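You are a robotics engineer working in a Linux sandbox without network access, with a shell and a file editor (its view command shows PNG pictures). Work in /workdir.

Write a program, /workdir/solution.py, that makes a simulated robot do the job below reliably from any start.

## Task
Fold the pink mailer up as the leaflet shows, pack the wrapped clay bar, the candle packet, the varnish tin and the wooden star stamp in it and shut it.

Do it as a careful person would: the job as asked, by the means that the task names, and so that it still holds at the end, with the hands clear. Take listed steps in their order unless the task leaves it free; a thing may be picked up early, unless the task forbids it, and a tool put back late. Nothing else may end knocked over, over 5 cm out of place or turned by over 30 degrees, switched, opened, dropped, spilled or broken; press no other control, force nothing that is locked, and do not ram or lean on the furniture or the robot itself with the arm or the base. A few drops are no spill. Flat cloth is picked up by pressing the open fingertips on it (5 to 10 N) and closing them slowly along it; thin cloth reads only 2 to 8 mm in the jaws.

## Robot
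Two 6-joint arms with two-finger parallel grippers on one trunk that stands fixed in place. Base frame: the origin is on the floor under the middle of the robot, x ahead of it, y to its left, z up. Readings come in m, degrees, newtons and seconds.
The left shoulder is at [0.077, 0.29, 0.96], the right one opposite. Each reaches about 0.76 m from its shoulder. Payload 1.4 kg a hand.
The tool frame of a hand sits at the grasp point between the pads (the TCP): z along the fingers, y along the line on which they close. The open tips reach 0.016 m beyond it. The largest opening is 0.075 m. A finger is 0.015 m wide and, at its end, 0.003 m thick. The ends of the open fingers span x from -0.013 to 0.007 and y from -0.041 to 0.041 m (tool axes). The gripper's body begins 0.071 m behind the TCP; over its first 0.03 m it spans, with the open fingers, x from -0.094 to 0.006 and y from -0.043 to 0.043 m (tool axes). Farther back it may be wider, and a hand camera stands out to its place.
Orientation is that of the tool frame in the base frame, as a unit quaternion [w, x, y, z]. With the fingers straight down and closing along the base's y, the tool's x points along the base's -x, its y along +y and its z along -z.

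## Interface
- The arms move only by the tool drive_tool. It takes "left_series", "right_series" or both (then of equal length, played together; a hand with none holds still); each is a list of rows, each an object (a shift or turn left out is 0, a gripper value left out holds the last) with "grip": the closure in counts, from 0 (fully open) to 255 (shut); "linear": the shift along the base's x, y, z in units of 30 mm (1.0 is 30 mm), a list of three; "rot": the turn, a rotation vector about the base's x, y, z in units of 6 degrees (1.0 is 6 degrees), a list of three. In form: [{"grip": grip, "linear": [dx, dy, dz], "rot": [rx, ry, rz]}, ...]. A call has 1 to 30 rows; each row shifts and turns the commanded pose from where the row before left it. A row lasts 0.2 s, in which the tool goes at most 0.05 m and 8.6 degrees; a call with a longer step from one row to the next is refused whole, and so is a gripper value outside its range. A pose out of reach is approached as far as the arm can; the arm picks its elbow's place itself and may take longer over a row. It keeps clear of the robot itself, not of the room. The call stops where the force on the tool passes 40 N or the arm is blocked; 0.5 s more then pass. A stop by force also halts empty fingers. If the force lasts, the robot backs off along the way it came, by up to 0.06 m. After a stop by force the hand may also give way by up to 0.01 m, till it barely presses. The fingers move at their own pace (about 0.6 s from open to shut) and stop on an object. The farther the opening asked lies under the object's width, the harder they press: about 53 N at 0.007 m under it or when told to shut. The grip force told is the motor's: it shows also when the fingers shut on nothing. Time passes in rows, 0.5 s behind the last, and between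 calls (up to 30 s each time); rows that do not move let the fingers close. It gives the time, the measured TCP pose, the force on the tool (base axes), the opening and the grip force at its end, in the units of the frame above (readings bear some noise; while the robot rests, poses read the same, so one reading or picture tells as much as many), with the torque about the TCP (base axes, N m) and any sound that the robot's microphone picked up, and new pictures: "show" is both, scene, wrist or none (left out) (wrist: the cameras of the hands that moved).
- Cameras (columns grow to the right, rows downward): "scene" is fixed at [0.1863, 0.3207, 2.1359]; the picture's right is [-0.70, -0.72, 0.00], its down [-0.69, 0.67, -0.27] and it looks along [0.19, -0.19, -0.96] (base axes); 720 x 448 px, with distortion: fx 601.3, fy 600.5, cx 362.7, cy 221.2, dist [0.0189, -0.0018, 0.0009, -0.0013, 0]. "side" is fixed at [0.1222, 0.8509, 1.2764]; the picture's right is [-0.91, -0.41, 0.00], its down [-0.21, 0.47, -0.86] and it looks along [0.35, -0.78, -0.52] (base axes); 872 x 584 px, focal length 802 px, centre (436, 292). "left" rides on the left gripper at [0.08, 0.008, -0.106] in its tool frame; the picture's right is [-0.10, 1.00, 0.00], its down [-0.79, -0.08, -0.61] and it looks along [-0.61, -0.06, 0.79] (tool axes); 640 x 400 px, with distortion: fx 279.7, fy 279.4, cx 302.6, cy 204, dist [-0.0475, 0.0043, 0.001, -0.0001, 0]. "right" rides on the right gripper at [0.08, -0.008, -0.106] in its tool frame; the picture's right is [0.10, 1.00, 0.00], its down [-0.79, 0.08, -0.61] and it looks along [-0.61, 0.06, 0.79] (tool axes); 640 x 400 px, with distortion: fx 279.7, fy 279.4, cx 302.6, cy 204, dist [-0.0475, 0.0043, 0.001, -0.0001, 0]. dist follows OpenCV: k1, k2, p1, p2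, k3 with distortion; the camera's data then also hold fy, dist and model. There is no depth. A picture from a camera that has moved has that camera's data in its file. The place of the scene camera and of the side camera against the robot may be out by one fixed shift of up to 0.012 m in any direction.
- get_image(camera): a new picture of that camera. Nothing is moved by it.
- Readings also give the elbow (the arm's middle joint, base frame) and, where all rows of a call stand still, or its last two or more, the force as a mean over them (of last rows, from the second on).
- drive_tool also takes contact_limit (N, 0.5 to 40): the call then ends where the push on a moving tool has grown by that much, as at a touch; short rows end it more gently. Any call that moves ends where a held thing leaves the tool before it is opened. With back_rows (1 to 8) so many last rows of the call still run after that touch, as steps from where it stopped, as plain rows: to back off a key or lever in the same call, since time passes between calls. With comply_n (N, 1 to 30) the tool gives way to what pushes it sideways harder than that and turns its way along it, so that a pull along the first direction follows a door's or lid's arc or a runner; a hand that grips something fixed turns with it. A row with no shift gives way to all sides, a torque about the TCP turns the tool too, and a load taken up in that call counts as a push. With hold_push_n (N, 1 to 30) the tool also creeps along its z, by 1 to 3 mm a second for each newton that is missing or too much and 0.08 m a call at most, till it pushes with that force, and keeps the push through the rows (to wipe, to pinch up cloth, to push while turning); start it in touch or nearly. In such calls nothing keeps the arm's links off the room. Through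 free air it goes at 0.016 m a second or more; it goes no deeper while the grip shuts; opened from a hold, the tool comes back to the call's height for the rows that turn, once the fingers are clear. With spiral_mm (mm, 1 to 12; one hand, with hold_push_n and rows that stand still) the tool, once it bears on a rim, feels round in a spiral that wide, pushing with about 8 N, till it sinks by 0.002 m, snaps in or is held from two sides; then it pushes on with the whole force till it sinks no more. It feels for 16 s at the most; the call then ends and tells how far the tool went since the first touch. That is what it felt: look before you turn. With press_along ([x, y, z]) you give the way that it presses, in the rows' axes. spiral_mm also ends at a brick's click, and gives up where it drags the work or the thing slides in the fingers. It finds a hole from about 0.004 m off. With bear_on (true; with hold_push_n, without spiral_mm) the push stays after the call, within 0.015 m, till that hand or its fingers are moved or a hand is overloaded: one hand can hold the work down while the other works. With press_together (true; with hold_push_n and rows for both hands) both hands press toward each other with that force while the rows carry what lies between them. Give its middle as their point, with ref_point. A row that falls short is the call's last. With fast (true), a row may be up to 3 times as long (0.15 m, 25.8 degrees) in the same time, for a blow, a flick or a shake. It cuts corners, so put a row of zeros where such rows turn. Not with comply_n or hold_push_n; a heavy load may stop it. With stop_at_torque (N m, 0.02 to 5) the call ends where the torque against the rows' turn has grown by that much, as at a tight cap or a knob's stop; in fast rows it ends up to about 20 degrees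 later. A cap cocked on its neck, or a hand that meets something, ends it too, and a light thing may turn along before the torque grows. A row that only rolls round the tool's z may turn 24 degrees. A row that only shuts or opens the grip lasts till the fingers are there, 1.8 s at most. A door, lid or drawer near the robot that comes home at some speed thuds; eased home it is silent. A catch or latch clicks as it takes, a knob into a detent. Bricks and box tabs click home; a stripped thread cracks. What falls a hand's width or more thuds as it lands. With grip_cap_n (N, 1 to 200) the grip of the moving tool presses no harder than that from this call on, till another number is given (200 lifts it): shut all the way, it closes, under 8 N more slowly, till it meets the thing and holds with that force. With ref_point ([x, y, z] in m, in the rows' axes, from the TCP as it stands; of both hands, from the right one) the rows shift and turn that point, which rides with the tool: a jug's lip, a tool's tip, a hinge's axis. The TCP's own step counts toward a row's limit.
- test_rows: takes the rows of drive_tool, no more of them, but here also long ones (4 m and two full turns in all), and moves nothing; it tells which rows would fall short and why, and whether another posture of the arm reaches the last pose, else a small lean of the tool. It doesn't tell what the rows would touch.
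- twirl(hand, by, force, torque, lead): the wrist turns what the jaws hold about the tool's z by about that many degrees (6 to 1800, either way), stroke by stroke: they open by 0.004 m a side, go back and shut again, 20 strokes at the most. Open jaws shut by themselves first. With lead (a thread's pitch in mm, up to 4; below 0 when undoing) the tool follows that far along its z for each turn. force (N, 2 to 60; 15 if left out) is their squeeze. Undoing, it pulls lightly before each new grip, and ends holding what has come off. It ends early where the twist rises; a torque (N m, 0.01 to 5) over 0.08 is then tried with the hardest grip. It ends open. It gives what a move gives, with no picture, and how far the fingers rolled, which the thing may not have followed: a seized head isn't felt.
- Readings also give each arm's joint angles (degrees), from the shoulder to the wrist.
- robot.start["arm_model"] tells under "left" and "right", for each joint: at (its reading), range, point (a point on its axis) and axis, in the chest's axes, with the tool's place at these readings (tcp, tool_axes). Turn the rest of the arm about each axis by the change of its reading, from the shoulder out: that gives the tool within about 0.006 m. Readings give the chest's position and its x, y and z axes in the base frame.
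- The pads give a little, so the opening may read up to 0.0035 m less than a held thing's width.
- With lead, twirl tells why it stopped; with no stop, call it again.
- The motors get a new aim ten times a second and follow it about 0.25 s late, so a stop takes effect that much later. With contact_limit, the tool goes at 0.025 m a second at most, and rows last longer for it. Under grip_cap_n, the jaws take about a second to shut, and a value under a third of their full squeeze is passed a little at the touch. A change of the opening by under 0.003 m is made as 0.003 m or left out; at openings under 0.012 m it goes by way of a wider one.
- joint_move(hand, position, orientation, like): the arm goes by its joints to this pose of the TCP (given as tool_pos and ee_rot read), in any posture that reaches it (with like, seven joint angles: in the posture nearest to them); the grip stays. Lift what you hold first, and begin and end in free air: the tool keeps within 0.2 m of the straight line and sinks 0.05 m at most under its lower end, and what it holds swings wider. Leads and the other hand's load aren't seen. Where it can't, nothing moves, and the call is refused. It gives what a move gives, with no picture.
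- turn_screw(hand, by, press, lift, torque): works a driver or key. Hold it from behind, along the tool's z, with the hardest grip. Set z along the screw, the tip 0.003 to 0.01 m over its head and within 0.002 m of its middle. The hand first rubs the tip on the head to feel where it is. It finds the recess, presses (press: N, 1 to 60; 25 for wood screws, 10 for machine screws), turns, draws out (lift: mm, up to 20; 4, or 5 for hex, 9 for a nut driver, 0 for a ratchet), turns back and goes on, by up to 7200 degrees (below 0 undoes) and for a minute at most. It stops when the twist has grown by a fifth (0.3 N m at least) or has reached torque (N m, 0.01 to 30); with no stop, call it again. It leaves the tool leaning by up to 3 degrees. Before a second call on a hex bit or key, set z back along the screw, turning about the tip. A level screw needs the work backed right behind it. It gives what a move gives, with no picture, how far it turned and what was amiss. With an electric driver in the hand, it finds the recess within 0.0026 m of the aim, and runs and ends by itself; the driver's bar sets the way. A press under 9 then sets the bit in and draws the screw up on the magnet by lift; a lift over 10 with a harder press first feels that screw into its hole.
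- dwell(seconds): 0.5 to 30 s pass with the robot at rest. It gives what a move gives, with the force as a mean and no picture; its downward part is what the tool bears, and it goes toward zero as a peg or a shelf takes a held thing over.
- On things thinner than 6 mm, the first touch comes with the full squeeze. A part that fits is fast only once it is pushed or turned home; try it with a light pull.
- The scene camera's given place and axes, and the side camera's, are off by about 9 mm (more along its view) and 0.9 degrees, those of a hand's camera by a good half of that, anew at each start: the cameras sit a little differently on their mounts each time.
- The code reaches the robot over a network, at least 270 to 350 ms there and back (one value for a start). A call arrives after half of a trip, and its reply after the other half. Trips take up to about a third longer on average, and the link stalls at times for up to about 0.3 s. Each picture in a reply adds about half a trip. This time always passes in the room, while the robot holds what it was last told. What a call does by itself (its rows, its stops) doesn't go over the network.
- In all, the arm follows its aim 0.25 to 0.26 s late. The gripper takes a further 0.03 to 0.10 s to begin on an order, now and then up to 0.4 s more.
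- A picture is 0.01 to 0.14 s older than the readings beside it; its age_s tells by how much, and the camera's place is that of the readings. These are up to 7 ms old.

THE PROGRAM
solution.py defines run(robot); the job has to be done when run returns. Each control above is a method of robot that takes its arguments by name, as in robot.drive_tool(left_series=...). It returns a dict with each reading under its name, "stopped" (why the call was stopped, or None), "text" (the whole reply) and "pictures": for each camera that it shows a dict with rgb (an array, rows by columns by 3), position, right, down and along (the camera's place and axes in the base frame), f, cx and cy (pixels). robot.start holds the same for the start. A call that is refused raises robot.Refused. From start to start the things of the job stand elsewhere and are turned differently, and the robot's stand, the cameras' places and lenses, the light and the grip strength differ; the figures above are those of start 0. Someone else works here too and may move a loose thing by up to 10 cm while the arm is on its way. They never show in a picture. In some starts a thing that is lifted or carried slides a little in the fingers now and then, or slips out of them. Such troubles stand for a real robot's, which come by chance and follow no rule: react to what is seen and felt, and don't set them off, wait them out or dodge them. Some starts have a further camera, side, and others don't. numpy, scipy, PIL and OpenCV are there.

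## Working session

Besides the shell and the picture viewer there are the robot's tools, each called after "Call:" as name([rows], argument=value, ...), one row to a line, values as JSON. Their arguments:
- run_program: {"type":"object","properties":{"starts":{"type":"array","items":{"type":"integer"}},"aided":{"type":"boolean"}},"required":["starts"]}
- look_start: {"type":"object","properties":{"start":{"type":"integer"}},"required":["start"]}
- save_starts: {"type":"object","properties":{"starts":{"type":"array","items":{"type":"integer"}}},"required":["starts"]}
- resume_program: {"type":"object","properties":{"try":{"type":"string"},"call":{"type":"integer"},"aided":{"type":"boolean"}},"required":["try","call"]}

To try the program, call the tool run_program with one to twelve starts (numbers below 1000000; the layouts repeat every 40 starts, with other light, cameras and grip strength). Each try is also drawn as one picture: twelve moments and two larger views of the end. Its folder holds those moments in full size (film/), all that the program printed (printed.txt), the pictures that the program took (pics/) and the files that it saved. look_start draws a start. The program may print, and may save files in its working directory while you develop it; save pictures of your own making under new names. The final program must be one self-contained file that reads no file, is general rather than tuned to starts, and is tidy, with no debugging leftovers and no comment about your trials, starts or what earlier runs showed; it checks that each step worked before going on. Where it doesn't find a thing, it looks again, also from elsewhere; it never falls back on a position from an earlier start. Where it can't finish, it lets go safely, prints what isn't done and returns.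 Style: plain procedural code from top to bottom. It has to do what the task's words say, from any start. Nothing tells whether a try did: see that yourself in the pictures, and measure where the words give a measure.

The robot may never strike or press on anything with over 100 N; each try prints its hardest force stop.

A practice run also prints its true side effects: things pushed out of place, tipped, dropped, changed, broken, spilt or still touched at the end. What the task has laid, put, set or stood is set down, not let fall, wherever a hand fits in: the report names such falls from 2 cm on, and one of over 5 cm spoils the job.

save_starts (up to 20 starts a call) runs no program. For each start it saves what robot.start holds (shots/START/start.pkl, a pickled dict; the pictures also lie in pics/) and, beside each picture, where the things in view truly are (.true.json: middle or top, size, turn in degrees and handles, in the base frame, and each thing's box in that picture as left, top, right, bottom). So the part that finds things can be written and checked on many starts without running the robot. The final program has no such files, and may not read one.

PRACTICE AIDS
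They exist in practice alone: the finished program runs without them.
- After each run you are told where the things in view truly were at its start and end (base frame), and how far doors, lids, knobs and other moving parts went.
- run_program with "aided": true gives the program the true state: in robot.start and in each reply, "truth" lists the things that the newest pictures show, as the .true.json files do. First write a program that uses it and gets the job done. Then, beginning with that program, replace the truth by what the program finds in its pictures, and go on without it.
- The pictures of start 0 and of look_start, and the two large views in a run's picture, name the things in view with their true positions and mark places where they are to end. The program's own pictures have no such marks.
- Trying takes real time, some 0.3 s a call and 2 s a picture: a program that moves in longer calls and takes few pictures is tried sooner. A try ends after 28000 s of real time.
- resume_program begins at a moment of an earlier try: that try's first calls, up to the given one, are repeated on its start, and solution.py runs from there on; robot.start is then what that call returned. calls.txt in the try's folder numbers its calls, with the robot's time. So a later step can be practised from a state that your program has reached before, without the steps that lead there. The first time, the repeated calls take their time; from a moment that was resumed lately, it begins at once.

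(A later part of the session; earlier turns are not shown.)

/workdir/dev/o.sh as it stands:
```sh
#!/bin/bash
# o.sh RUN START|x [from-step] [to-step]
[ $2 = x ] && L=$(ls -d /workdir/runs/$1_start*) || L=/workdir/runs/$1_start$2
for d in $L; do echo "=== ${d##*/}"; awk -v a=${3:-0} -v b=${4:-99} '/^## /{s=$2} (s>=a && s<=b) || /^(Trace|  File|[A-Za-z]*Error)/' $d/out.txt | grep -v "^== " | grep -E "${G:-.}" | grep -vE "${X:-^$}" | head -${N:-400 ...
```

```bash
cd /workdir; for s in 2 15 8; do W=190 dev/o.sh 083 $s 9 10; done
```

```text
=== 083_start2
## 9 lock_side right
[217] inspect v15 err[-1.3 0.2 -0.4] || [429.4 -1.7 -90.3] F=88 B=67 LFE=92 RFE=92 RBE=80 RO=39
[221] light |l [-91 14 24] e[-1 -2 -3] F[0 -1 1] w2.2 | dM[0 -1 0] F=88 LFE=87 LBE=87 LO=32 RFE=92 RBE=80 RO=39
[229] firm 4.6 14.0 |l [-92 9 14] e[-1 0 -1] F[0 0 -16] w2.2 | dM[0 -1 0] F=88 LFE=90 LBE=90 LO=32 RFE=92 RBE=80 RO=39
[234] inspect v16 err[-1.4 -0.1 -0.2] LO+55 || [429.4 -1.7 -90.3] F=88 B=76 LFE=90 LBE=90 LO=32 SUBST
[242] over |r [69 1 38] e[-3 1 0] F[1 -1 -2] w46.5 | dM[2 0 1] LFE=92 LBE=92 LO=32 RFE=92 RBE=96 RO=90 RT=65 RI=61
[256] firm 9.0 14.0 |l [-91 8 10] e[0 4 4] F[0 1 -18] w2.5 | dM[2 -1 1] LFE=93 LBE=93 LO=32 RFE=92 RBE=91 RO=89 RT=66 RI=62
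[258] roll |r [82 2 22] e[-2 2 1] F[1 0 -1] w23.2 | dM[2 -1 1] LFE=93 LBE=93 LO=32 RFE=92 RBE=92 RO=90 RT=65 RI=97
[260] shut |r [88 2 22] e[-2 2 1] F[1 -1 2] w8.4 | dM[2 -1 1] LFE=93 LBE=93 LO=32 RFE=90 RBE=90 RO=90 RT=66 RI=114
[263] slide |r [88 1 20] e[-2 1 3] F[0 1 -12] w9.0 | dM[2 -1 1] LFE=93 LBE=93 LO=32 RFE=90 RBE=90 RO=90 RT=65 RI=115
[265] slide |r [89 1 16] e[-1 1 3] F[0 1 -16] w9.3 | dM[2 -1 1] LFE=93 LBE=93 LO=32 RFE=90 RBE=90 RO=90 RT=65 RI=115
[267] slide |r [89 0 3] e[-1 0 -7] F[0 0 -16] w9.3 | dM[2 -1 1] LFE=93 LBE=93 LO=32 RFE=90 RBE=90 RO=90 RT=64 RI=116
[269] slide |r [90 -1 2] e[0 -1 -6] F[0 0 -20] w9.3 | dM[2 -1 1] LFE=93 LBE=93 LO=32 RFE=90 RBE=90 RO=90 RT=64 RI=116
Setback: the right wall's tabs have not clicked home
 at lock_side:1775>squeeze_home:1745
[273] setback |l [-91 7 9] e[0 3 3] F[0 1 -17] w2.5 |r [83 4 98] e[-6 5 3] F[2 -3 7] w27.3 | dM[2 -1 1] LFE=93 LBE=92 LO=32 RFE=90 RBE=80 RO=52 RT=36 RI=69
[282] inspect v17 err[-1.1 1.2 0.4] F+13 LBE+9 || [429.5 11.3 -93.3] F=77 B=71 LID=-28 LFE=92 LBE=81 LO=32 RI=69
[285] pinch front wall |r [48 -55 26] e[-2 2 0] F[3 -1 5] w2.2 | 
[288] inspect v18 err[-0.3 1.2 0.6] F-8 RBE-6 RO+27 || [428.5 8.3 -93.3] F=89 B=67 LFE=92 RFE=90 RBE=74 RO=39 RT=36 RI=70 SUBST
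[292] light |l [-90 16 25] e[0 -1 -2] F[0 -1 2] w2.8 | dM[0 0 0] F=89 LFE=88 LBE=88 LO=31 RFE=90 RO=39 RT=36 RI=70
[296] firm 0.8 4.0 |l [-91 7 12] e[-1 -4 -4] F[0 0 -14] w1.9 | dM[0 0 0] F=89 LFE=90 LBE=90 LO=31 RFE=90 RO=39 RT=36 RI=70
[301] inspect v19 err[-0.6 -2.3 0.5] || [429.5 8.3 -93.3] F=89 B=79 LFE=90 LBE=90 LO=31 RT=36 RI=69
[309] over |r [73 -4 32] e[1 -4 -6] F[1 -1 -1] w46.8 | dM[2 0 0] LFE=90 LBE=90 LO=31 RFE=90 RBE=89 RO=87 RT=41 RI=95
[318] firm 5.7 14.0 |l [-94 7 8] e[-2 1 1] F[0 -2 -12] w2.2 | dM[2 0 0] LFE=90 LBE=90 LO=31 RFE=90 RBE=89 RO=85 RT=43 RI=94
[320] roll |r [82 0 21] e[-2 0 0] F[0 1 -2] w24.2 | dM[2 0 0] LFE=90 LBE=90 LO=31 RFE=90 RBE=89 RO=89 RT=46 RI=116
[322] shut |r [89 0 20] e[-2 0 -1] F[0 0 1] w8.1 | dM[2 0 0] LFE=90 LBE=90 LO=31 RFE=90 RBE=90 RO=90 RT=56 RI=123
[325] slide |r [89 -1 18] e[-1 -1 1] F[0 2 -13] w9.0 | dM[2 0 0] LFE=90 LBE=90 LO=31 RFE=90 RBE=90 RO=90 RT=60 RI=119
[327] slide |r [89 0 16] e[-1 0 3] F[-1 2 -18] w9.0 | dM[2 0 0] LFE=90 LBE=90 LO=31 RFE=90 RBE=90 RO=90 RT=61 RI=119
[329] slide |r [89 -2 3] e[-1 -2 -7] F[0 0 -16] w9.3 | dM[2 0 0] LFE=90 LBE=90 LO=31 RFE=90 RBE=90 RO=90 RT=61 RI=118
[331] slide |r [90 -2 2] e[-1 -2 -6] F[0 0 -21] w9.3 | dM[2 0 0] LFE=90 LBE=90 LO=31 RFE=90 RBE=90 RO=90 RT=61 RI=118
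Setback: the right wall's tabs have not clicked home
 at lock_side:1775>squeeze_home:1745
[335] setback |l [-94 8 8] e[-1 1 1] F[0 -1 -13] w2.2 |r [82 6 99] e[-8 6 5] F[2 -2 4] w27.3 | dM[2 0 0] t1 LFE=90 LBE=90 LO=31 RFE=89 RBE=82 RO=52 RT=36 RI=72
[344] inspect v20 err[-1.5 1.4 0.2] LBE+10 || [429.5 20.3 -93.3] F=77 B=71 LID=-29 LFE=90 LBE=81 LO=31 RI=71
[347] pinch front wall |r [48 -54 25] e[-2 3 -1] F[2 -1 3] w2.2 | 
[350] inspect v21 err[-0.5 1.3 0.5] F-8 RBE-14 RO+27 || [429.5 16.3 -93.3] F=88 B=68 LFE=90 RFE=89 RBE=70 RO=39 RT=36 RI=73 SUBST
[354] light |l [-91 14 26] e[0 -3 -2] F[0 0 1] w2.5 | dM[0 0 0] F=89 LFE=88 LBE=88 LO=31 RFE=89 RO=39 RT=36 RI=73
[361] firm -0.4 10.0 |l [-92 5 10] e[-2 -4 -7] F[-1 -2 -11] w2.2 | dM[0 0 0] F=89 LFE=88 LBE=88 LO=31 RFE=89 RBE=78 RO=39 RI=73
[366] inspect v22 err[0.1 -2 0.6] || [429.5 16.3 -93.3] F=89 B=84 LFE=88 LBE=88 LO=31 RT=36 RI=72
[374] over |r [74 -2 32] e[2 -2 -6] F[0 -1 -1] w46.5 | dM[2 0 1] LFE=89 LBE=89 LO=31 RFE=89 RBE=89 RO=85 RT=44 RI=94
[383] firm 4.9 14.0 |l [-94 5 7] e[-1 0 0] F[0 -2 -12] w2.2 | dM[2 0 1] LFE=89 LBE=89 LO=31 RFE=89 RBE=89 RO=85 RT=44 RI=94
[385] roll |r [83 0 18] e[0 0 -3] F[0 0 0] w22.3 | dM[2 -1 1] LFE=89 LBE=89 LO=31 RFE=90 RBE=89 RO=89 RT=54 RI=108
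[387] shut |r [89 0 18] e[-2 0 -3] F[0 0 2] w8.1 | dM[2 -1 0] LFE=89 LBE=89 LO=31 RFE=90 RBE=90 RO=90 RT=58 RI=121
[390] slide |r [89 0 16] e[-1 0 -1] F[0 1 -12] w9.0 | dM[2 -1 0] LFE=89 LBE=89 LO=31 RFE=90 RBE=90 RO=90 RT=60 RI=119
[392] slide |r [89 -1 14] e[-1 -1 1] F[-1 1 -17] w9.0 | dM[2 -1 0] LFE=89 LBE=89 LO=31 RFE=90 RBE=90 RO=90 RT=61 RI=118
[394] slide |r [90 -2 3] e[-1 -1 -7] F[0 0 -16] w9.3 | dM[2 -1 0] LFE=89 LBE=89 LO=31 RFE=90 RBE=90 RO=90 RT=64 RI=115
[396] slide |r [90 -2 2] e[0 -2 -6] F[0 0 -21] w9.3 | dM[2 -1 0] LFE=89 LBE=89 LO=31 RFE=90 RBE=90 RO=90 RT=64 RI=115
Setback: the right wall's tabs have not clicked home
 at lock_side:1775>squeeze_home:1745
[400] setback |l [-93 5 7] e[-1 0 -1] F[0 -2 -11] w2.2 |r [82 7 99] e[-8 7 4] F[2 -2 5] w27.3 | dM[2 -1 0] LFE=89 LBE=89 LO=31 RFE=89 RBE=83 RO=52 RT=36 RI=72
[409] inspect v23 err[-0.9 0 0.4] LBE+10 || [431.6 29.3 -92.3] F=77 B=71 LID=-29 LFE=89 LBE=81 LO=31 RI=71
[412] pinch front wall |r [48 -54 27] e[-2 3 1] F[2 -1 4] w2.2 | 
[415] inspect v24 err[0.3 1.7 -0.1] F-8 RBE-15 RO+27 || [431.5 22.3 -91.3] F=88 B=68 LFE=89 RFE=89 RBE=70 RO=40 RT=36 RI=72 SUBST
[419] light |l [-91 16 26] e[-1 -1 -2] F[0 -1 2] w2.5 | dM[0 0 0] F=89 LFE=88 LBE=88 LO=31 RFE=89 RO=40 RT=36 RI=72
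[426] firm 0.0 10.0 |l [-92 6 10] e[-1 -5 -6] F[0 -1 -13] w2.2 | dM[0 0 0] F=89 LFE=89 LBE=88 LO=31 RFE=89 RBE=77 RO=40 RI=72
[431] inspect v25 err[0.2 -1.6 -0.1] || [431.5 22.3 -91.3] F=89 B=83 LFE=89 LBE=89 LO=31 RT=36 RI=71
[439] over |r [70 -2 42] e[-2 -2 4] F[0 1 -6] w47.1 | dM[3 0 0] LFE=90 LBE=90 LO=31 RFE=89 RBE=101 RO=88 RT=27 RI=97
[448] firm 5.4 14.0 |l [-94 5 8] e[-1 0 0] F[0 -1 -12] w2.2 | dM[3 0 0] LFE=89 LBE=89 LO=31 RFE=89 RBE=89 RO=84 RT=41 RI=94
[450] roll |r [82 -1 18] e[-1 -1 -3] F[0 0 1] w25.1 | dM[2 -1 0] LFE=89 LBE=89 LO=31 RFE=90 RBE=89 RO=89 RT=54 RI=109
[452] shut |r [89 0 18] e[-2 0 -3] F[0 0 2] w8.1 | dM[2 -1 0] LFE=90 LBE=89 LO=31 RFE=90 RBE=90 RO=90 RT=58 RI=121
[455] slide |r [89 -1 16] e[-1 -1 -1] F[0 1 -12] w9.0 | dM[2 -1 0] LFE=90 LBE=89 LO=31 RFE=90 RBE=90 RO=90 RT=60 RI=119
[457] slide |r [89 -1 15] e[-1 -1 2] F[-1 2 -17] w9.0 | dM[2 -1 0] LFE=90 LBE=89 LO=31 RFE=90 RBE=90 RO=90 RT=61 RI=118
[459] slide |r [90 -2 3] e[-1 -2 -7] F[0 0 -17] w9.3 | dM[2 -1 0] LFE=90 LBE=90 LO=31 RFE=90 RBE=90 RO=90 RT=64 RI=116
[461] slide |r [90 -3 2] e[0 -3 -6] F[0 1 -22] w9.3 | dM[2 -1 0] LFE=90 LBE=90 LO=31 RFE=90 RBE=90 RO=90 RT=64 RI=116
Setback: the right wall's tabs have not clicked home
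 at lock_side:1775>squeeze_home:1745
[465] setback |l [-93 5 7] e[-1 0 0] F[0 -1 -12] w2.2 |r [83 5 102] e[-6 5 7] F[1 -1 3] w27.3 | dM[2 -1 0] LFE=90 LBE=90 LO=31 RFE=89 RBE=83 RO=52 RT=36 RI=72
Not done: roll and lock the right wall; roll and lock the left wall; pack the clay bar; pack the candle packet; pack the varnish tin; pack the star stamp; see that all four things are in; fo
[469] END | dM[12 -1 0] LFE=90 LBE=81 LO=31 RFE=89 RBE=80 RO=51 RT=36 RI=71
clock 961.1 cpu 57.351506885
=== 083_start15
## 9 lock_side right
[208] inspect v13 err[-0.3 0.8 1 ] || [430.7 0.4 -90.2] F=88 B=66 LFE=93 RFE=88 RBE=79 RO=40
[212] light |l [-89 16 26] e[1 -1 -1] F[0 0 1] w2.7 | dM[-1 0 1] F=88 LFE=88 LBE=88 LO=34 RFE=88 RBE=79 RO=40
[216] firm 0.6 4.0 |l [-89 5 12] e[1 -5 -6] F[-1 0 -13] w2.1 | dM[0 0 1] F=89 LFE=89 LBE=89 LO=34 RFE=88 RBE=79 RO=40
[221] inspect v14 err[-1.5 -0.3 0.7] F-6 LO+46 || [430.7 1.4 -90.2] F=89 B=77 LFE=89 LBE=89 LO=34 SUBST
[229] over |r [71 2 40] e[-1 3 2] F[0 -1 -3] w46.6 | dM[1 0 0] LFE=90 LBE=90 LO=34 RFE=92 RBE=96 RO=90 RT=61 RI=63
[238] firm 2.8 14.0 |l [-91 3 5] e[-1 -1 -3] F[0 -1 -14] w2.2 | dM[1 0 -1] LFE=89 LBE=89 LO=34 RFE=92 RBE=89 RO=89 RT=64 RI=63
[240] roll |r [83 3 24] e[0 3 3] F[0 0 -1] w24.0 | dM[1 0 -1] LFE=89 LBE=89 LO=34 RFE=92 RBE=90 RO=90 RT=66 RI=94
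[242] shut |r [91 3 23] e[0 3 2] F[0 0 0] w8.5 | dM[1 0 -1] LFE=89 LBE=89 LO=34 RFE=90 RBE=90 RO=90 RT=64 RI=115
[250] slide |r [91 2 22] e[1 2 5] F[-1 1 -13] w8.5 | dM[1 0 -1] LFE=90 LBE=89 LO=34 RFE=90 RBE=90 RO=90 RT=64 RI=116
[252] slide |r [91 2 22] e[1 2 9] F[-1 2 -19] w8.5 | dM[1 0 -1] LFE=90 LBE=90 LO=34 RFE=90 RBE=90 RO=90 RT=64 RI=116
[254] slide |r [92 2 22] e[2 2 12] F[-1 2 -25] w8.5 | dM[1 0 -1] LFE=90 LBE=90 LO=34 RFE=90 RBE=90 RO=90 RT=64 RI=116
[256] slide |r [93 -1 19] e[3 -1 11] F[-1 2 -29] w8.5 | dM[1 0 -1] LFE=90 LBE=90 LO=34 RFE=90 RBE=90 RO=90 RT=64 RI=116
Setback: the right wall's tabs have not clicked home
 at lock_side:1775>squeeze_home:1745
[260] setback |l [-89 2 5] e[1 -2 -3] F[0 0 -14] w2.1 |r [86 5 97] e[-4 5 2] F[1 -2 5] w27.5 | dM[1 0 -1] LFE=90 LBE=90 LO=34 RFE=89 RBE=82 RO=52 RT=36 RI=70
[269] inspect v15 err[-1.2 1.6 0.4] LBE+11 || [428.5 13.4 -90.2] F=78 B=70 LID=-27 LFE=90 LBE=78 LO=33 RI=69
[272] pinch front wall |r [49 -54 28] e[-1 4 2] F[1 -1 2] w2.2 | 
[275] inspect v16 err[0.4 1.1 0.3] RBE+11 RO+27 || [432.6 11.5 -89.2] F=88 B=66 LFE=90 RFE=89 RBE=70 RO=39 RT=36 RI=70 SUBST
[279] light |l [-91 16 26] e[-1 -1 -2] F[-1 -3 4] w2.7 | dM[1 0 0] F=88 LFE=86 LBE=87 LO=32 RFE=89 RO=39 RT=35 RI=70
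[283] firm 0.6 4.0 |l [-89 5 11] e[3 -5 -6] F[-1 0 -14] w2.1 | dM[1 0 0] F=88 LFE=88 LBE=88 LO=32 RFE=89 RO=39 RT=35 RI=70
[288] inspect v17 err[-1.4 0.6 -0 ] F-6 || [432.6 12.5 -89.2] F=88 B=78 LFE=88 LBE=88 LO=32 RT=35 RI=69
[296] over |r [73 -4 32] e[1 -4 -6] F[0 0 -1] w45.9 | dM[1 2 2] LFE=91 LBE=91 LO=32 RFE=89 RBE=89 RO=87 RT=46 RI=90
[305] firm 2.9 14.0 |l [-90 5 4] e[0 -2 -3] F[-1 -1 -13] w2.2 | dM[1 1 2] LFE=90 LBE=90 LO=32 RFE=89 RBE=89 RO=87 RT=46 RI=91
[307] roll |r [84 -1 20] e[0 -1 -1] F[0 0 -1] w22.4 | dM[2 1 1] LFE=90 LBE=90 LO=32 RFE=90 RBE=89 RO=89 RT=49 RI=115
[309] shut |r [90 0 19] e[-1 0 -2] F[0 0 1] w8.2 | dM[2 1 1] LFE=91 LBE=90 LO=32 RFE=90 RBE=90 RO=90 RT=56 RI=123
[312] slide |r [90 -1 18] e[0 -1 1] F[0 1 -12] w9.0 | dM[2 1 1] LFE=91 LBE=90 LO=32 RFE=90 RBE=90 RO=90 RT=60 RI=119
[314] slide |r [90 -1 18] e[0 -1 5] F[-1 2 -17] w9.0 | dM[2 1 1] LFE=91 LBE=90 LO=32 RFE=90 RBE=90 RO=90 RT=61 RI=119
[316] slide |r [90 -2 4] e[0 -1 -6] F[0 0 -16] w9.4 | dM[2 1 1] LFE=91 LBE=90 LO=32 RFE=90 RBE=90 RO=90 RT=61 RI=118
[318] slide |r [91 -2 4] e[0 -2 -4] F[0 0 -21] w9.4 | dM[2 1 1] LFE=91 LBE=90 LO=32 RFE=90 RBE=90 RO=90 RT=61 RI=118
Setback: the right wall's tabs have not clicked home
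 at lock_side:1775>squeeze_home:1745
[322] setback |l [-89 5 5] e[1 -2 -3] F[-1 -1 -14] w2.1 |r [84 6 96] e[-6 6 1] F[1 -2 5] w27.4 | dM[2 0 1] LFE=91 LBE=91 LO=33 RFE=89 RBE=82 RO=52 RT=36 RI=72
[331] inspect v18 err[-1.4 1.3 0.4] LBE+12 || [430.4 26.4 -90.2] F=78 B=70 LID=-28 LFE=91 LBE=78 LO=32 RI=72
[334] pinch front wall |r [46 -51 29] e[-4 6 4] F[1 -1 2] w2.2 | 
[337] inspect v19 err[-0.5 1.3 0.5] RO+25 || [437.4 25.5 -89.2] F=88 B=67 LFE=91 RFE=89 RBE=72 RO=41 RT=36 RI=72 SUBST
[341] light |l [-91 16 25] e[-1 -1 -3] F[-1 -4 5] w2.9 | dM[0 0 0] F=88 LFE=87 LBE=88 LO=32 RFE=89 RO=41 RT=36 RI=72
[345] firm -1.1 4.0 |l [-91 5 9] e[0 -5 -7] F[-1 -3 -9] w1.9 | dM[0 0 0] F=88 LFE=88 LBE=88 LO=32 RFE=89 RO=41 RT=36 RI=72
[350] inspect v20 err[-1.1 1.2 0.5] || [437.4 25.5 -89.2] F=88 B=81 LFE=88 LBE=88 LO=32 RT=35 RI=72
[358] over |r [74 -4 33] e[2 -4 -5] F[0 0 -2] w45.8 | dM[1 1 1] LFE=90 LBE=90 LO=32 RFE=89 RBE=89 RO=86 RT=44 RI=92
[367] firm 3.3 14.0 |l [-90 6 4] e[-1 -2 -3] F[-1 -2 -12] w2.2 | dM[1 1 1] LFE=90 LBE=89 LO=32 RFE=89 RBE=89 RO=86 RT=44 RI=92
[369] roll |r [84 0 19] e[0 0 -2] F[0 0 0] w22.4 | dM[2 1 1] LFE=90 LBE=90 LO=32 RFE=90 RBE=89 RO=90 RT=47 RI=117
[371] shut |r [90 0 18] e[0 0 -3] F[0 0 2] w8.2 | dM[2 1 1] LFE=90 LBE=90 LO=32 RFE=90 RBE=90 RO=90 RT=56 RI=123
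[374] slide |r [90 -1 17] e[0 -1 0] F[0 1 -11] w9.0 | dM[2 1 1] LFE=90 LBE=90 LO=32 RFE=90 RBE=90 RO=90 RT=60 RI=119
[376] slide |r [91 -1 17] e[0 -1 4] F[-1 1 -17] w9.0 | dM[2 1 1] LFE=90 LBE=90 LO=32 RFE=90 RBE=90 RO=90 RT=61 RI=119
[378] slide |r [91 -1 4] e[0 -1 -6] F[0 0 -16] w9.4 | dM[2 1 1] LFE=90 LBE=90 LO=32 RFE=90 RBE=90 RO=90 RT=61 RI=118
[380] slide |r [91 -2 4] e[1 -2 -4] F[0 0 -21] w9.3 | dM[2 1 1] LFE=90 LBE=90 LO=32 RFE=90 RBE=90 RO=90 RT=61 RI=118
Setback: the right wall's tabs have not clicked home
 at lock_side:1775>squeeze_home:1745
[384] setback |l [-89 6 4] e[0 -2 -3] F[-1 -2 -11] w2.1 |r [83 5 95] e[-7 5 0] F[1 -2 6] w27.4 | dM[2 0 1] LFE=90 LBE=90 LO=32 RFE=89 RBE=83 RO=52 RT=36 RI=73
[393] inspect v21 err[-3.4 1.5 0.4] B-6 LID+6 LBE+13 || [436.2 40.5 -89.2] F=78 B=70 LID=-28 LFE=90 LBE=78 LO=32 RI=72
[396] pinch front wall |r [47 -52 28] e[-3 5 2] F[1 -1 3] w2.1 | 
[399] inspect v22 err[-0.3 0.7 0.6] RO+26 || [439.2 37.5 -88.2] F=88 B=66 LFE=90 RFE=89 RBE=70 RO=40 RT=36 RI=73 SUBST
[403] light |l [-91 16 25] e[0 -1 -3] F[-1 -3 4] w2.7 | dM[0 0 0] F=89 LFE=88 LBE=88 LO=32 RFE=89 RO=40 RT=36 RI=73
[407] firm 0.9 4.0 |l [-90 6 11] e[0 -5 -5] F[-1 -2 -11] w1.9 | dM[0 0 0] F=89 LFE=88 LBE=89 LO=32 RFE=89 RO=40 RT=36 RI=73
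[412] inspect v23 err[-0.6 0.4 0.3] || [439.2 37.5 -88.2] F=89 B=77 LFE=88 LBE=89 LO=32 RT=35 RI=72
[420] over |r [72 -4 33] e[0 -4 -4] F[1 0 -2] w46.9 | dM[3 2 2] LFE=91 LBE=90 LO=32 RFE=89 RBE=89 RO=87 RT=42 RI=92
[429] firm 3.6 14.0 |l [-89 4 5] e[1 -2 -3] F[-1 0 -14] w2.2 | dM[3 2 2] LFE=90 LBE=90 LO=32 RFE=89 RBE=89 RO=86 RT=43 RI=92
[431] roll |r [82 -1 21] e[-1 -1 0] F[0 1 -1] w24.3 | dM[3 1 1] LFE=90 LBE=90 LO=32 RFE=90 RBE=89 RO=89 RT=44 RI=117
[433] shut |r [89 0 21] e[-2 0 0] F[0 0 1] w8.2 | dM[3 1 1] LFE=90 LBE=90 LO=32 RFE=90 RBE=90 RO=90 RT=56 RI=123
[436] slide |r [89 -1 19] e[-1 -1 2] F[0 1 -12] w9.0 | dM[3 1 1] LFE=90 LBE=90 LO=32 RFE=90 RBE=90 RO=90 RT=60 RI=119
[438] slide |r [90 0 17] e[-1 0 4] F[0 1 -16] w9.0 | dM[3 1 1] LFE=90 LBE=90 LO=32 RFE=90 RBE=90 RO=90 RT=61 RI=119
[440] slide |r [90 -1 4] e[-1 -1 -6] F[0 0 -16] w9.4 | dM[3 1 1] LFE=91 LBE=90 LO=32 RFE=90 RBE=90 RO=90 RT=61 RI=119
[442] slide |r [90 -1 3] e[0 -1 -5] F[0 0 -21] w9.4 | dM[3 1 1] LFE=91 LBE=90 LO=32 RFE=90 RBE=90 RO=90 RT=61 RI=119
Setback: the right wall's tabs have not clicked home
 at lock_side:1775>squeeze_home:1745
[446] setback |l [-89 4 4] e[1 -2 -3] F[-1 0 -13] w2.1 |r [85 6 94] e[-5 6 -1] F[1 -2 6] w27.4 | dM[3 1 1] LFE=91 LBE=91 LO=33 RFE=89 RBE=83 RO=52 RT=36 RI=73
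Not done: roll and lock the right wall; roll and lock the left wall; pack the clay bar; pack the candle packet; pack the varnish tin; pack the star stamp; see that all four things are in; fo
[450] END | dM[13 0 0] LFE=91 LBE=78 LO=32 RFE=89 RBE=79 RO=51 RT=35 RI=73
clock 951.3 cpu 55.683595514
=== 083_start8
## 9 lock_side right
[215] inspect v14 err[0.3 0.9 -0.4] || [426.4 -2.5 -89.3] F=87 B=68 LFE=93 RFE=92 RBE=82 RO=42
[219] light |l [-89 17 28] e[1 1 0] F[0 -1 1] w2.7 | dM[-1 0 0] F=88 LFE=88 LBE=88 LO=35 RFE=92 RBE=82 RO=42
[224] firm -2.4 6.0 |l [-91 6 11] e[-2 -6 -8] F[-1 -2 -11] w2.0 | dM[-1 0 0] F=88 LFE=88 LBE=88 LO=35 RFE=92 RBE=82 RO=42
[229] inspect v15 err[-0.4 0 0 ] LO+48 || [426.4 -2.5 -89.3] F=88 B=83 LFE=88 LBE=89 LO=35 SUBST
[237] over |r [69 1 38] e[-3 1 0] F[0 0 -4] w46.8 | dM[2 0 -1] LFE=89 LBE=89 LO=35 RFE=92 RBE=90 RO=90 RT=86 RI=37
[246] firm 2.6 14.0 |l [-92 7 7] e[-2 -2 -3] F[-1 -2 -12] w2.3 | dM[2 0 0] LFE=89 LBE=89 LO=36 RFE=92 RBE=90 RO=90 RT=92 RI=34
 ! 247 drive_tool stopped in row 8 (right hand): the held thing left the tool
[250] roll |r [81 3 24] e[-2 3 3] F[0 0 -2] w24.2 | dM[2 0 -1] LFE=90 LBE=90 LO=36 RFE=91 RBE=90 RO=90 RT=99 RI=60
[252] shut |r [89 3 26] e[-1 3 5] F[0 1 -1] w8.6 | dM[2 -1 -1] LFE=90 LBE=90 LO=36 RFE=90 RBE=90 RO=90 RT=74 RI=106
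[255] slide |r [90 2 23] e[-1 2 6] F[-1 2 -14] w9.4 | dM[2 -1 -1] LFE=90 LBE=90 LO=36 RFE=90 RBE=90 RO=90 RT=80 RI=100
[257] slide |r [90 2 19] e[-1 2 6] F[-1 2 -18] w9.7 | dM[2 -1 -1] LFE=90 LBE=90 LO=36 RFE=90 RBE=90 RO=90 RT=80 RI=100
[259] slide |r [90 2 10] e[0 2 0] F[-1 1 -19] w9.7 | dM[2 -1 -1] LFE=90 LBE=90 LO=36 RFE=90 RBE=90 RO=90 RT=80 RI=100
[261] slide |r [91 1 2] e[1 1 -6] F[0 0 -20] w9.4 | dM[2 -1 -1] LFE=90 LBE=90 LO=36 RFE=90 RBE=90 RO=90 RT=80 RI=100
Setback: the right wall's tabs have not clicked home
 at lock_side:1775>squeeze_home:1745
[265] setback |l [-90 6 7] e[0 -2 -3] F[0 0 -15] w2.3 |r [85 10 99] e[-5 10 4] F[1 -2 4] w27.3 | dM[2 0 0] LFE=90 LBE=90 LO=36 RFE=90 RBE=90 RO=90 RT=80 RI=99
[274] inspect v16 err[0.7 1.1 0.4] F-9 LBE+6 || [424.2 8.4 -89.3] F=91 B=88 LID=-29 LFE=90 LBE=82 LO=35
[277] pinch front wall |r [51 -58 24] e[1 -1 -1] F[1 -1 3] w2.0 | 
[280] inspect v17 err[1.5 1.8 -0.4] F-8 RBE-7 RO+29 || [423.2 9.4 -88.3] F=90 B=88 RFE=90 RBE=90 RO=90 RT=80 RI=99 SUBST
[284] light |l [-90 13 26] e[0 -3 -2] F[0 0 1] w2.7 | dM[0 0 0] t2 F=90 LFE=89 LBE=89 LO=34 RFE=90 RO=90 RT=80 RI=99
[292] firm 5.0 14.0 |l [-90 9 16] e[0 1 -1] F[0 -1 -14] w2.0 | dM[0 0 0] F=88 LFE=90 LBE=90 LO=34 RFE=90 RO=90 RT=80 RI=99
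[297] inspect v18 err[0.7 -0.3 0 ] || [423.2 9.4 -88.3] F=88 B=91 LID=-28 LFE=90 LBE=90 LO=34 RT=80
[305] over |r [78 -8 31] e[6 -7 -7] F[0 0 -2] w46.0 | dM[0 1 0] LFE=91 LBE=91 LO=34 RFE=90 RBE=90 RO=90 RT=80 RI=99
[314] firm 12.5 14.0 |l [-89 9 15] e[1 6 7] F[0 0 -17] w2.0 | dM[0 1 0] LFE=91 LBE=91 LO=34 RFE=90 RBE=90 RO=90 RT=81 RI=99
[316] roll |r [87 -5 16] e[3 -4 -5] F[0 0 1] w24.2 | dM[1 1 0] LFE=92 LBE=91 LO=34 RFE=90 RBE=90 RO=90 RT=81 RI=99
[318] shut |r [90 -4 17] e[0 -4 -4] F[0 1 2] w8.6 | dM[1 0 0] LFE=92 LBE=91 LO=34 RFE=90 RBE=90 RO=90 RT=79 RI=101
[321] slide |r [91 -5 14] e[0 -5 -3] F[0 1 -10] w9.4 | dM[1 0 0] LFE=92 LBE=91 LO=34 RFE=90 RBE=90 RO=90 RT=79 RI=101
[323] slide |r [91 -5 12] e[1 -5 -1] F[-1 2 -16] w9.4 | dM[1 0 0] LFE=92 LBE=91 LO=34 RFE=90 RBE=90 RO=90 RT=79 RI=101
[325] slide |r [92 -5 7] e[1 -5 -3] F[0 1 -18] w9.4 | dM[1 0 0] LFE=92 LBE=91 LO=34 RFE=90 RBE=90 RO=90 RT=79 RI=101
[327] slide |r [92 -6 2] e[2 -6 -6] F[0 1 -21] w9.4 | dM[1 0 0] LFE=92 LBE=91 LO=34 RFE=90 RBE=90 RO=90 RT=80 RI=101
Setback: the right wall's tabs have not clicked home
 at lock_side:1775>squeeze_home:1745
[331] setback |l [-90 10 15] e[1 7 7] F[0 0 -17] w2.0 |r [85 5 98] e[-5 6 3] F[1 -2 5] w27.3 | dM[0 0 0] LFE=92 LBE=92 LO=34 RFE=90 RO=90 RT=80 RI=100
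[343] inspect v19 err[1.1 0.9 0.2] || [425.1 17.4 -87.3] F=88 B=91 LID=-28 LFE=92 LBE=86 LO=33
[346] pinch front wall |r [52 -57 24] e[2 0 -1] F[0 -1 1] w2.0 | 
[349] inspect v20 err[1.5 1.6 -0.5] RFE-7 RBE-6 RO+30 || [425.1 17.4 -86.3] F=89 B=91 LFE=92 RFE=90 RBE=90 RO=90 RT=80 RI=100 SUBST
[353] light |l [-89 14 25] e[1 -3 -3] F[0 0 0] w2.7 | dM[0 0 0] F=89 LFE=90 LBE=90 LO=34 RFE=90 RO=90 RT=80 RI=100
[361] firm 6.6 14.0 |l [-89 10 16] e[1 2 1] F[0 1 -17] w2.0 | dM[0 0 0] F=89 LFE=91 LBE=91 LO=34 RFE=90 RO=90 RT=80 RI=100
[366] inspect v21 err[1.2 -0 -0.2] F-6 || [425.1 17.4 -86.3] F=89 B=91 LID=-28 LFE=91 LBE=91 LO=34 RT=80
[374] over |r [76 -7 29] e[4 -7 -9] F[0 0 -1] w47.2 | dM[1 2 1] LFE=92 LBE=92 LO=34 RFE=90 RBE=90 RO=90 RT=80 RI=100
[383] firm 14.1 14.0 |l [-88 9 15] e[2 7 8] F[1 2 -19] w2.0 | dM[1 2 1] LFE=93 LBE=92 LO=34 RFE=90 RBE=90 RO=90 RT=80 RI=100
[385] roll |r [86 -5 14] e[2 -5 -6] F[0 0 1] w24.2 | dM[1 1 1] LFE=92 LBE=92 LO=34 RFE=90 RBE=90 RO=90 RT=80 RI=100
[387] shut |r [90 -4 15] e[0 -4 -6] F[0 0 3] w8.6 | dM[1 1 0] LFE=92 LBE=92 LO=34 RFE=90 RBE=90 RO=90 RT=79 RI=102
[390] slide |r [91 -5 13] e[1 -5 -4] F[0 1 -10] w9.4 | dM[1 1 0] LFE=92 LBE=92 LO=34 RFE=90 RBE=90 RO=90 RT=79 RI=101
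[392] slide |r [91 -5 12] e[1 -5 -1] F[-1 2 -16] w9.4 | dM[1 1 0] LFE=92 LBE=92 LO=34 RFE=90 RBE=90 RO=90 RT=79 RI=101
[394] slide |r [91 -5 6] e[1 -5 -4] F[0 1 -18] w9.4 | dM[1 1 0] LFE=92 LBE=92 LO=34 RFE=90 RBE=90 RO=90 RT=79 RI=101
[396] slide |r [92 -6 2] e[2 -6 -6] F[0 1 -21] w9.4 | dM[1 1 0] LFE=92 LBE=92 LO=34 RFE=90 RBE=90 RO=90 RT=79 RI=101
Setback: the right wall's tabs have not clicked home
 at lock_side:1775>squeeze_home:1745
[400] setback |l [-88 10 15] e[2 8 8] F[1 2 -20] w2.0 |r [85 8 96] e[-5 8 1] F[1 -2 5] w27.3 | dM[1 0 0] LFE=92 LBE=92 LO=34 RFE=90 RO=90 RT=79 RI=100
[412] inspect v22 err[0.6 0.7 -0.7] F-9 || [422 25.4 -87.3] F=89 B=91 LID=-29 LFE=92 LBE=86 LO=33
[415] pinch front wall |r [52 -58 24] e[2 -1 -1] F[0 -1 1] w2.0 | 
[418] inspect v23 err[1.1 1.9 -0.2] F-6 RFE-7 RBE-7 RO+29 || [421.1 23.4 -87.3] F=89 B=91 LFE=92 RFE=90 RBE=90 RO=90 RT=79 RI=100 SUBST
[422] light |l [-90 14 24] e[0 -3 -3] F[0 0 1] w2.7 | dM[0 0 0] F=88 LFE=89 LBE=89 LO=34 RFE=90 RO=90 RT=79 RI=100
[430] firm 5.9 14.0 |l [-90 10 15] e[1 1 0] F[0 0 -16] w2.0 | dM[0 0 0] F=88 LFE=90 LBE=90 LO=34 RFE=90 RO=90 RT=79 RI=100
[435] inspect v24 err[0.2 0.2 0.1] || [421.1 23.4 -87.3] F=88 B=91 LFE=91 LBE=90 LO=34 RT=79
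[443] over |r [78 -8 28] e[6 -8 -10] F[0 0 -1] w46.8 | dM[1 1 0] LFE=91 LBE=91 LO=34 RFE=90 RBE=90 RO=90 RT=79 RI=100
[452] firm 13.2 14.0 |l [-89 11 14] e[1 7 8] F[1 1 -17] w2.0 | dM[1 1 0] LFE=92 LBE=92 LO=34 RFE=90 RBE=90 RO=90 RT=79 RI=100
[454] roll |r [85 -4 15] e[2 -4 -6] F[0 0 1] w23.8 | dM[1 1 0] LFE=92 LBE=92 LO=34 RFE=90 RBE=90 RO=90 RT=79 RI=100
[456] shut |r [90 -4 15] e[0 -4 -6] F[0 0 2] w8.6 | dM[1 0 0] LFE=92 LBE=92 LO=34 RFE=90 RBE=90 RO=90 RT=78 RI=102
[459] slide |r [91 -5 13] e[1 -5 -4] F[0 1 -10] w9.4 | dM[1 0 0] LFE=92 LBE=92 LO=34 RFE=90 RBE=90 RO=90 RT=78 RI=102
[461] slide |r [91 -6 12] e[1 -5 -1] F[0 2 -16] w9.4 | dM[1 0 0] LFE=92 LBE=92 LO=34 RFE=90 RBE=90 RO=90 RT=78 RI=102
[463] slide |r [92 -6 7] e[1 -6 -3] F[0 1 -18] w9.4 | dM[1 0 0] LFE=92 LBE=92 LO=34 RFE=90 RBE=90 RO=90 RT=78 RI=102
[465] slide |r [92 -6 2] e[2 -6 -6] F[0 0 -20] w9.4 | dM[1 0 0] LFE=92 LBE=92 LO=34 RFE=90 RBE=90 RO=90 RT=78 RI=102
Setback: the right wall's tabs have not clicked home
 at lock_side:1775>squeeze_home:1745
[469] setback |l [-90 11 13] e[0 7 7] F[1 1 -18] w2.0 |r [84 8 96] e[-6 8 1] F[1 -2 5] w27.3 | dM[1 0 0] LFE=92 LBE=92 LO=34 RFE=90 RO=90 RT=78 RI=101
Not done: roll and lock the right wall; roll and lock the left wall; pack the clay bar; pack the candle packet; pack the varnish tin; pack the star stamp; see that all four things are in; fo
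[476] END | dM[9 1 0] F=88 B=91 LID=-28 LFE=92 LBE=86 LO=33
clock 1011.7 cpu 59.268415229
```

```bash
cd /workdir; for s in 6 7 11 10 4 14; do X="light|setback|   at|pinch" N=24 W=170 dev/o.sh 083 $s 9 10 | sed -E 's/ L[FB]E=[0-9]+//g; s/dM\[[^]]*\]//' | awk -v s=$s '/^## 10/{t=1} {if(!t || s==4|| s==14 || /Setback/) print}' ; done
```

```text
=== 083_start6
## 9 lock_side right
[227] inspect v17 err[-1.3 -1.5 0.2] F-6 || [436.2 2.7 -90.8] F=88 B=68 RFE=92 RBE=80 RO=40
[235] firm -0.3 4.0 |l [-92 8 12] e[-1 -4 -5] F[-1 -1 -12] w2.0 |  F=89 LO=33 RFE=92 RBE=80 RO=40
[240] inspect v18 err[-2.4 -2.2 0.4] F-6 LO+57 || [437.2 2.6 -90.8] F=89 B=82 LO=33 SUBST
[248] over |r [69 2 36] e[-3 2 -2] F[1 -1 -2] w46.9 |  LO=33 RFE=92 RBE=90 RO=90 RT=76 RI=50
[257] firm 3.1 14.0 |l [-91 3 6] e[-1 -2 -2] F[0 -2 -12] w2.0 |  LO=32 RFE=92 RBE=89 RO=89 RT=84 RI=45
[259] roll |r [81 2 24] e[-2 2 3] F[0 1 -3] w23.5 |  LO=32 RFE=92 RBE=90 RO=90 RT=99 RI=60
[261] shut |r [87 2 26] e[-3 2 5] F[0 1 -2] w8.5 |  LO=32 RFE=90 RBE=90 RO=90 RT=70 RI=110
 ! 263 drive_tool heard: click, click
[264] slide |r [89 2 23] e[-2 2 6] F[-1 2 -13] w9.2 |  LO=32 RFE=90 RBE=90 RO=90 RT=81 RI=99
[269] seat |r [90 -3 56] e[1 -3 -5] F[0 1 -21] w0.0 |  LO=32 RFE=90 RBE=90 RO=90 RT=91 RI=89
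[277] inspect v19 err[-0.3 -3.5 0.8] F-7 RBE-8 || [437.4 15.6 -89.8] F=90 B=88 LID=-28 RFE=90 RBE=90 RO=90 RT=90 RI=89
=== 083_start7
## 9 lock_side right
[259] inspect v19 err[-0.9 -0.3 -0.1] || [427.5 -18.4 -85.9] F=86 B=68 RFE=91 RBE=77 RO=40
[267] firm 1.1 4.0 |l [-90 8 14] e[0 -2 -2] F[0 1 -14] w2.1 |  F=87 LO=34 RFE=91 RBE=77 RO=40
[272] inspect v20 err[-0.5 0.9 -0.3] F-9 LO+49 || [427.5 -19.4 -85.9] F=87 B=79 LID=-30 LO=34 SUBST
[280] over |r [70 0 37] e[-2 0 -1] F[0 0 -3] w46.9 |  LO=34 RFE=92 RBE=95 RO=90 RT=69 RI=58
[289] firm 5.7 14.0 |l [-91 6 8] e[0 2 1] F[0 -1 -14] w2.3 |  LO=34 RFE=92 RBE=89 RO=89 RT=73 RI=56
[291] roll |r [83 0 24] e[0 0 3] F[0 1 -3] w22.5 |  LO=34 RFE=92 RBE=90 RO=90 RT=92 RI=69
[293] shut |r [88 1 25] e[-2 1 4] F[0 1 -2] w8.5 |  LO=34 RFE=90 RBE=90 RO=90 RT=69 RI=111
[296] slide |r [89 0 22] e[-1 0 5] F[-1 3 -14] w9.2 |  LO=34 RFE=90 RBE=90 RO=90 RT=76 RI=104
 ! 297 drive_tool heard: click, click
[298] slide |r [89 0 16] e[-2 0 3] F[-1 2 -17] w9.4 |  LO=34 RFE=90 RBE=90 RO=90 RT=80 RI=100
[303] seat |r [89 -7 55] e[0 -6 -6] F[0 1 -20] w0.0 |  LO=34 RFE=90 RBE=90 RO=90 RT=90 RI=91
[311] inspect v21 err[0.2 -3.3 -0.5] F-11 RBE-9 RI+9 || [425.7 -9.4 -86.9] F=90 B=88 LID=-30 RFE=90 RBE=90 RO=90 RT=89 RI=91
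Setback: the left wall's tabs have not clicked home
=== 083_start11
## 9 lock_side right
[260] inspect v18 err[-0.8 0.6 0.2] || [426.4 -4 -89.6] F=88 B=68 RFE=93 RBE=79 RO=41
[271] firm -3.6 10.0 |l [-92 3 6] e[0 -6 -9] F[-2 -3 -9] w2.3 |  F=88 LO=33 RFE=93 RBE=79 RO=41
[276] inspect v19 err[-1 -0.3 -0.6] LFE+7 LO+51 || [425.4 -3 -88.6] F=88 B=84 LO=33 SUBST
[284] over |r [70 0 39] e[-2 0 1] F[1 0 -4] w46.8 |  LO=33 RFE=93 RBE=90 RO=90 RT=94 RI=29
[293] firm 3.9 14.0 |l [-91 3 4] e[1 -2 -2] F[-1 -2 -11] w2.3 |  LO=30 RFE=93 RBE=90 RO=90 RT=98 RI=26
[295] roll |r [83 2 27] e[0 2 6] F[-1 1 -4] w22.6 |  LO=30 RFE=93 RBE=90 RO=90 RT=98 RI=61
[297] shut |r [88 2 29] e[-2 3 8] F[0 1 -2] w8.6 |  LO=30 RFE=90 RBE=90 RO=90 RT=69 RI=111
 ! 299 drive_tool heard: click, click
[300] slide |r [88 1 26] e[-2 1 9] F[-1 2 -15] w9.4 |  LO=31 RFE=90 RBE=90 RO=90 RT=80 RI=100
[305] seat |r [91 -4 58] e[2 -4 -3] F[0 1 -20] w0.0 |  LO=31 RFE=90 RBE=90 RO=90 RT=91 RI=90
[313] inspect v20 err[1.2 -2.6 -0.4] RBE-8 || [426.3 9 -88.6] F=90 B=87 LID=-29 RFE=90 RBE=90 RO=90 RT=90 RI=90
=== 083_start10
## 9 lock_side left
[225] inspect v15 err[-1.1 -1.6 -0.1] F-6 || [432.4 1.3 -89.9] F=89 B=67 LO=40 RFE=94
[237] firm -0.3 12.0 |r [90 7 10] e[0 -5 -8] F[1 0 -14] w2.2 |  F=90 LO=40 RFE=89 RBE=89 RO=36
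[242] inspect v16 err[-1.7 -0.3 0 ] F-6 RO+54 || [432.4 1.3 -89.9] F=90 B=84 RFE=89 RBE=89 RO=36 SUBST
[250] over |l [-69 2 38] e[2 2 0] F[-1 0 -3] w46.6 |  LO=90 LT=91 LI=32 RFE=90 RBE=90 RO=36
[259] firm 4.7 14.0 |r [92 5 8] e[0 0 -1] F[0 -1 -13] w2.2 |  LO=90 LT=98 LI=27 RFE=89 RBE=89 RO=36
[261] roll |l [-82 3 25] e[1 3 4] F[0 0 -2] w24.1 |  LO=90 LT=98 LI=60 RFE=90 RBE=89 RO=36
[263] shut |l [-88 4 27] e[2 4 6] F[0 1 -2] w8.5 |  LO=90 LT=70 LI=110 RFE=90 RBE=90 RO=36
[266] slide |l [-88 2 24] e[2 3 7] F[1 2 -15] w9.2 |  LO=90 LT=74 LI=106 RFE=90 RBE=90 RO=36
 ! 267 drive_tool heard: click, click
[268] slide |l [-89 2 19] e[2 2 6] F[1 2 -18] w9.6 |  LO=90 LT=80 LI=100 RFE=90 RBE=90 RO=36
[273] seat |l [-91 -4 56] e[-2 -4 -5] F[0 0 -18] w0.0 |  LO=90 LT=89 LI=91 RFE=90 RBE=90 RO=36
[281] inspect v17 err[-0.4 2.3 0.1] F-7 LFE-6 LBE-8 || [431.6 -8.7 -89.9] F=91 B=88 LID=-29 LO=90 LT=88 LI=91
=== 083_start4
## 9 lock_side right
[217] inspect v15 err[-1.4 0.4 0.6] F-6 || [435.1 0.3 -91.3] F=88 B=68 RFE=92 RBE=78 RO=40
[228] firm -2.6 10.0 |l [-94 6 7] e[-2 -3 -8] F[-1 -1 -13] w2.2 |  F=89 LO=28 RFE=92 RBE=80 RO=39
[233] inspect v16 err[-2.4 0.6 0.6] LO+56 || [435.1 0.3 -91.3] F=89 B=86 LO=29 SUBST
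[241] over |r [70 0 39] e[-2 0 1] F[0 0 -3] w47.0 |  LO=31 RFE=92 RBE=90 RO=90 RT=99 RI=22
[250] firm 6.0 14.0 |l [-92 2 6] e[0 0 0] F[0 -1 -13] w2.2 |  LO=31 RFE=91 RBE=90 RO=90 RT=99 RI=23
[252] roll |r [82 4 28] e[-1 4 7] F[-1 1 -5] w22.7 |  LO=31 RFE=91 RBE=90 RO=90 RT=98 RI=60
[254] shut |r [88 4 28] e[-2 4 8] F[-1 1 -2] w8.5 |  LO=32 RFE=90 RBE=90 RO=90 RT=70 RI=110
[257] slide |r [88 3 25] e[-3 3 8] F[-1 2 -15] w9.2 |  LO=32 RFE=90 RBE=90 RO=90 RT=77 RI=104
 ! 258 drive_tool heard: click, click
[259] slide |r [88 2 21] e[-3 2 8] F[-1 2 -18] w9.7 |  LO=32 RFE=90 RBE=90 RO=90 RT=81 RI=99
[264] seat |r [90 -5 56] e[1 -5 -5] F[0 0 -19] w0.0 |  LO=32 RFE=90 RBE=90 RO=90 RT=90 RI=90
[272] inspect v17 err[-0.1 -0.2 0.2] RBE-11 || [432.3 10.4 -92.3] F=89 B=87 LID=-28 RFE=90 RBE=90 RO=90 RT=89 RI=90
## 10 lock_side left
[279] inspect v18 err[0.1 0.7 0.6] F-8 RBE-11 || [432.3 8.4 -92.3] F=89 B=87 LID=-28 RFE=90 RBE=90 RO=90 RT=89 RI=91
[287] over |l [-70 3 38] e[2 3 0] F[0 -1 -3] w46.5 |  LO=90 LT=100 LI=24 RFE=90 RBE=90 RO=90 RT=89 RI=91
[289] roll |l [-83 4 26] e[0 4 6] F[0 0 -2] w22.2 |  LO=89 LT=98 LI=59 RFE=90 RBE=90 RO=90 RT=89 RI=91
[291] shut |l [-89 5 27] e[1 5 6] F[1 1 -2] w8.5 |  LO=90 LT=70 LI=111 RFE=90 RBE=90 RO=90 RT=89 RI=91
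[294] slide |l [-89 4 25] e[1 4 8] F[1 2 -16] w9.2 |  LO=90 LT=80 LI=100 RFE=90 RBE=90 RO=90 RT=89 RI=91
[296] slide |l [-90 2 5] e[0 2 -8] F[0 0 -12] w9.5 |  LO=90 LT=82 LI=98 RFE=90 RBE=90 RO=90 RT=89 RI=91
[298] slide |l [-90 2 4] e[0 2 -6] F[0 0 -17] w9.5 |  LO=90 LT=82 LI=98 RFE=90 RBE=90 RO=90 RT=89 RI=91
[300] slide |l [-91 0 3] e[0 0 -5] F[0 0 -22] w9.5 |  LO=90 LT=82 LI=98 RFE=90 RBE=90 RO=90 RT=89 RI=91
Setback: the left wall's tabs have not clicked home
[313] inspect v19 err[0.4 2.2 -0.2] LBE-6 || [433.2 7.4 -92.3] F=89 B=89 LID=-28 LO=90 LT=82 LI=97
=== 083_start14
## 9 lock_side left
[230] inspect v17 err[0.4 -2.6 -0.2] || [431.6 0.9 -89.2] F=89 B=69 LO=39 RFE=92
[238] firm -1.6 4.0 |r [89 7 12] e[0 -5 -6] F[0 1 -14] w2.2 |  F=89 LO=39 RFE=90 RBE=90 RO=35
[243] inspect v18 err[-2.4 -0.7 -0.5] RO+60 || [432.6 0.9 -89.2] F=89 B=82 RFE=90 RBE=90 RO=35 SUBST
[251] over |l [-68 0 37] e[4 1 0] F[-1 -1 -1] w46.8 |  LO=90 LT=77 LI=48 RFE=92 RBE=92 RO=35
[260] firm 2.7 14.0 |r [92 3 6] e[0 -2 -3] F[0 0 -14] w2.2 |  LO=90 LT=82 LI=44 RFE=91 RBE=90 RO=35
[262] roll |l [-81 3 26] e[2 3 5] F[0 1 -4] w22.6 |  LO=90 LT=98 LI=62 RFE=91 RBE=91 RO=35
[264] shut |l [-87 3 27] e[3 3 6] F[0 1 -2] w8.7 |  LO=90 LT=71 LI=109 RFE=91 RBE=91 RO=35
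 ! 266 drive_tool heard: click, click
[267] slide |l [-88 2 23] e[2 2 6] F[1 2 -12] w9.3 |  LO=90 LT=80 LI=100 RFE=91 RBE=91 RO=35
[272] seat |l [-90 -4 57] e[-1 -4 -4] F[0 0 -18] w0.0 |  LO=90 LT=89 LI=91 RFE=91 RBE=91 RO=35
[280] inspect v19 err[-0.6 0.6 -1 ] F-7 LBE-9 || [430.8 -9.1 -88.2] F=91 B=88 LID=-29 LO=90 LT=88 LI=91
## 10 lock_side right
[287] inspect v20 err[0.1 -1.7 -0.1] F-8 LBE-9 || [430.7 -5.1 -89.2] F=91 B=88 LID=-29 LO=90 LT=89 LI=92
[295] over |r [69 0 37] e[-3 1 -1] F[0 0 -3] w46.8 |  LO=90 LT=89 LI=92 RFE=91 RBE=90 RO=90 RT=99 RI=25
[297] roll |r [81 3 25] e[-2 3 4] F[0 1 -5] w24.5 |  LO=90 LT=89 LI=92 RFE=91 RBE=90 RO=90 RT=99 RI=59
[299] shut |r [88 2 28] e[-2 2 7] F[0 1 -4] w8.7 |  LO=90 LT=89 LI=92 RFE=90 RBE=90 RO=90 RT=69 RI=111
 ! 301 drive_tool heard: click, click
[302] slide |r [88 2 24] e[-2 2 8] F[-1 3 -16] w9.3 |  LO=90 LT=89 LI=92 RFE=90 RBE=90 RO=90 RT=80 RI=100
 ! 306 drive_tool right hand out of reach, approached as far as the arm can: row 14 (row 14: the arm would meet the other arm; short by 0.006 m and 0.0 degrees)
Setback: a move was cut short: out of reach
 ! 310 drive_tool left hand out of reach, approached as far as the arm can: row 1 (row 1: the arm would meet the other arm; short by 0.027 m and 2.0 degrees)
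Backing off: a move was cut short: out of reach
 ! 313 drive_tool left hand out of reach, approached as far as the arm can: row 1 (row 1: the arm would meet the other arm; short by 0.025 m and 1.0 degrees)
```

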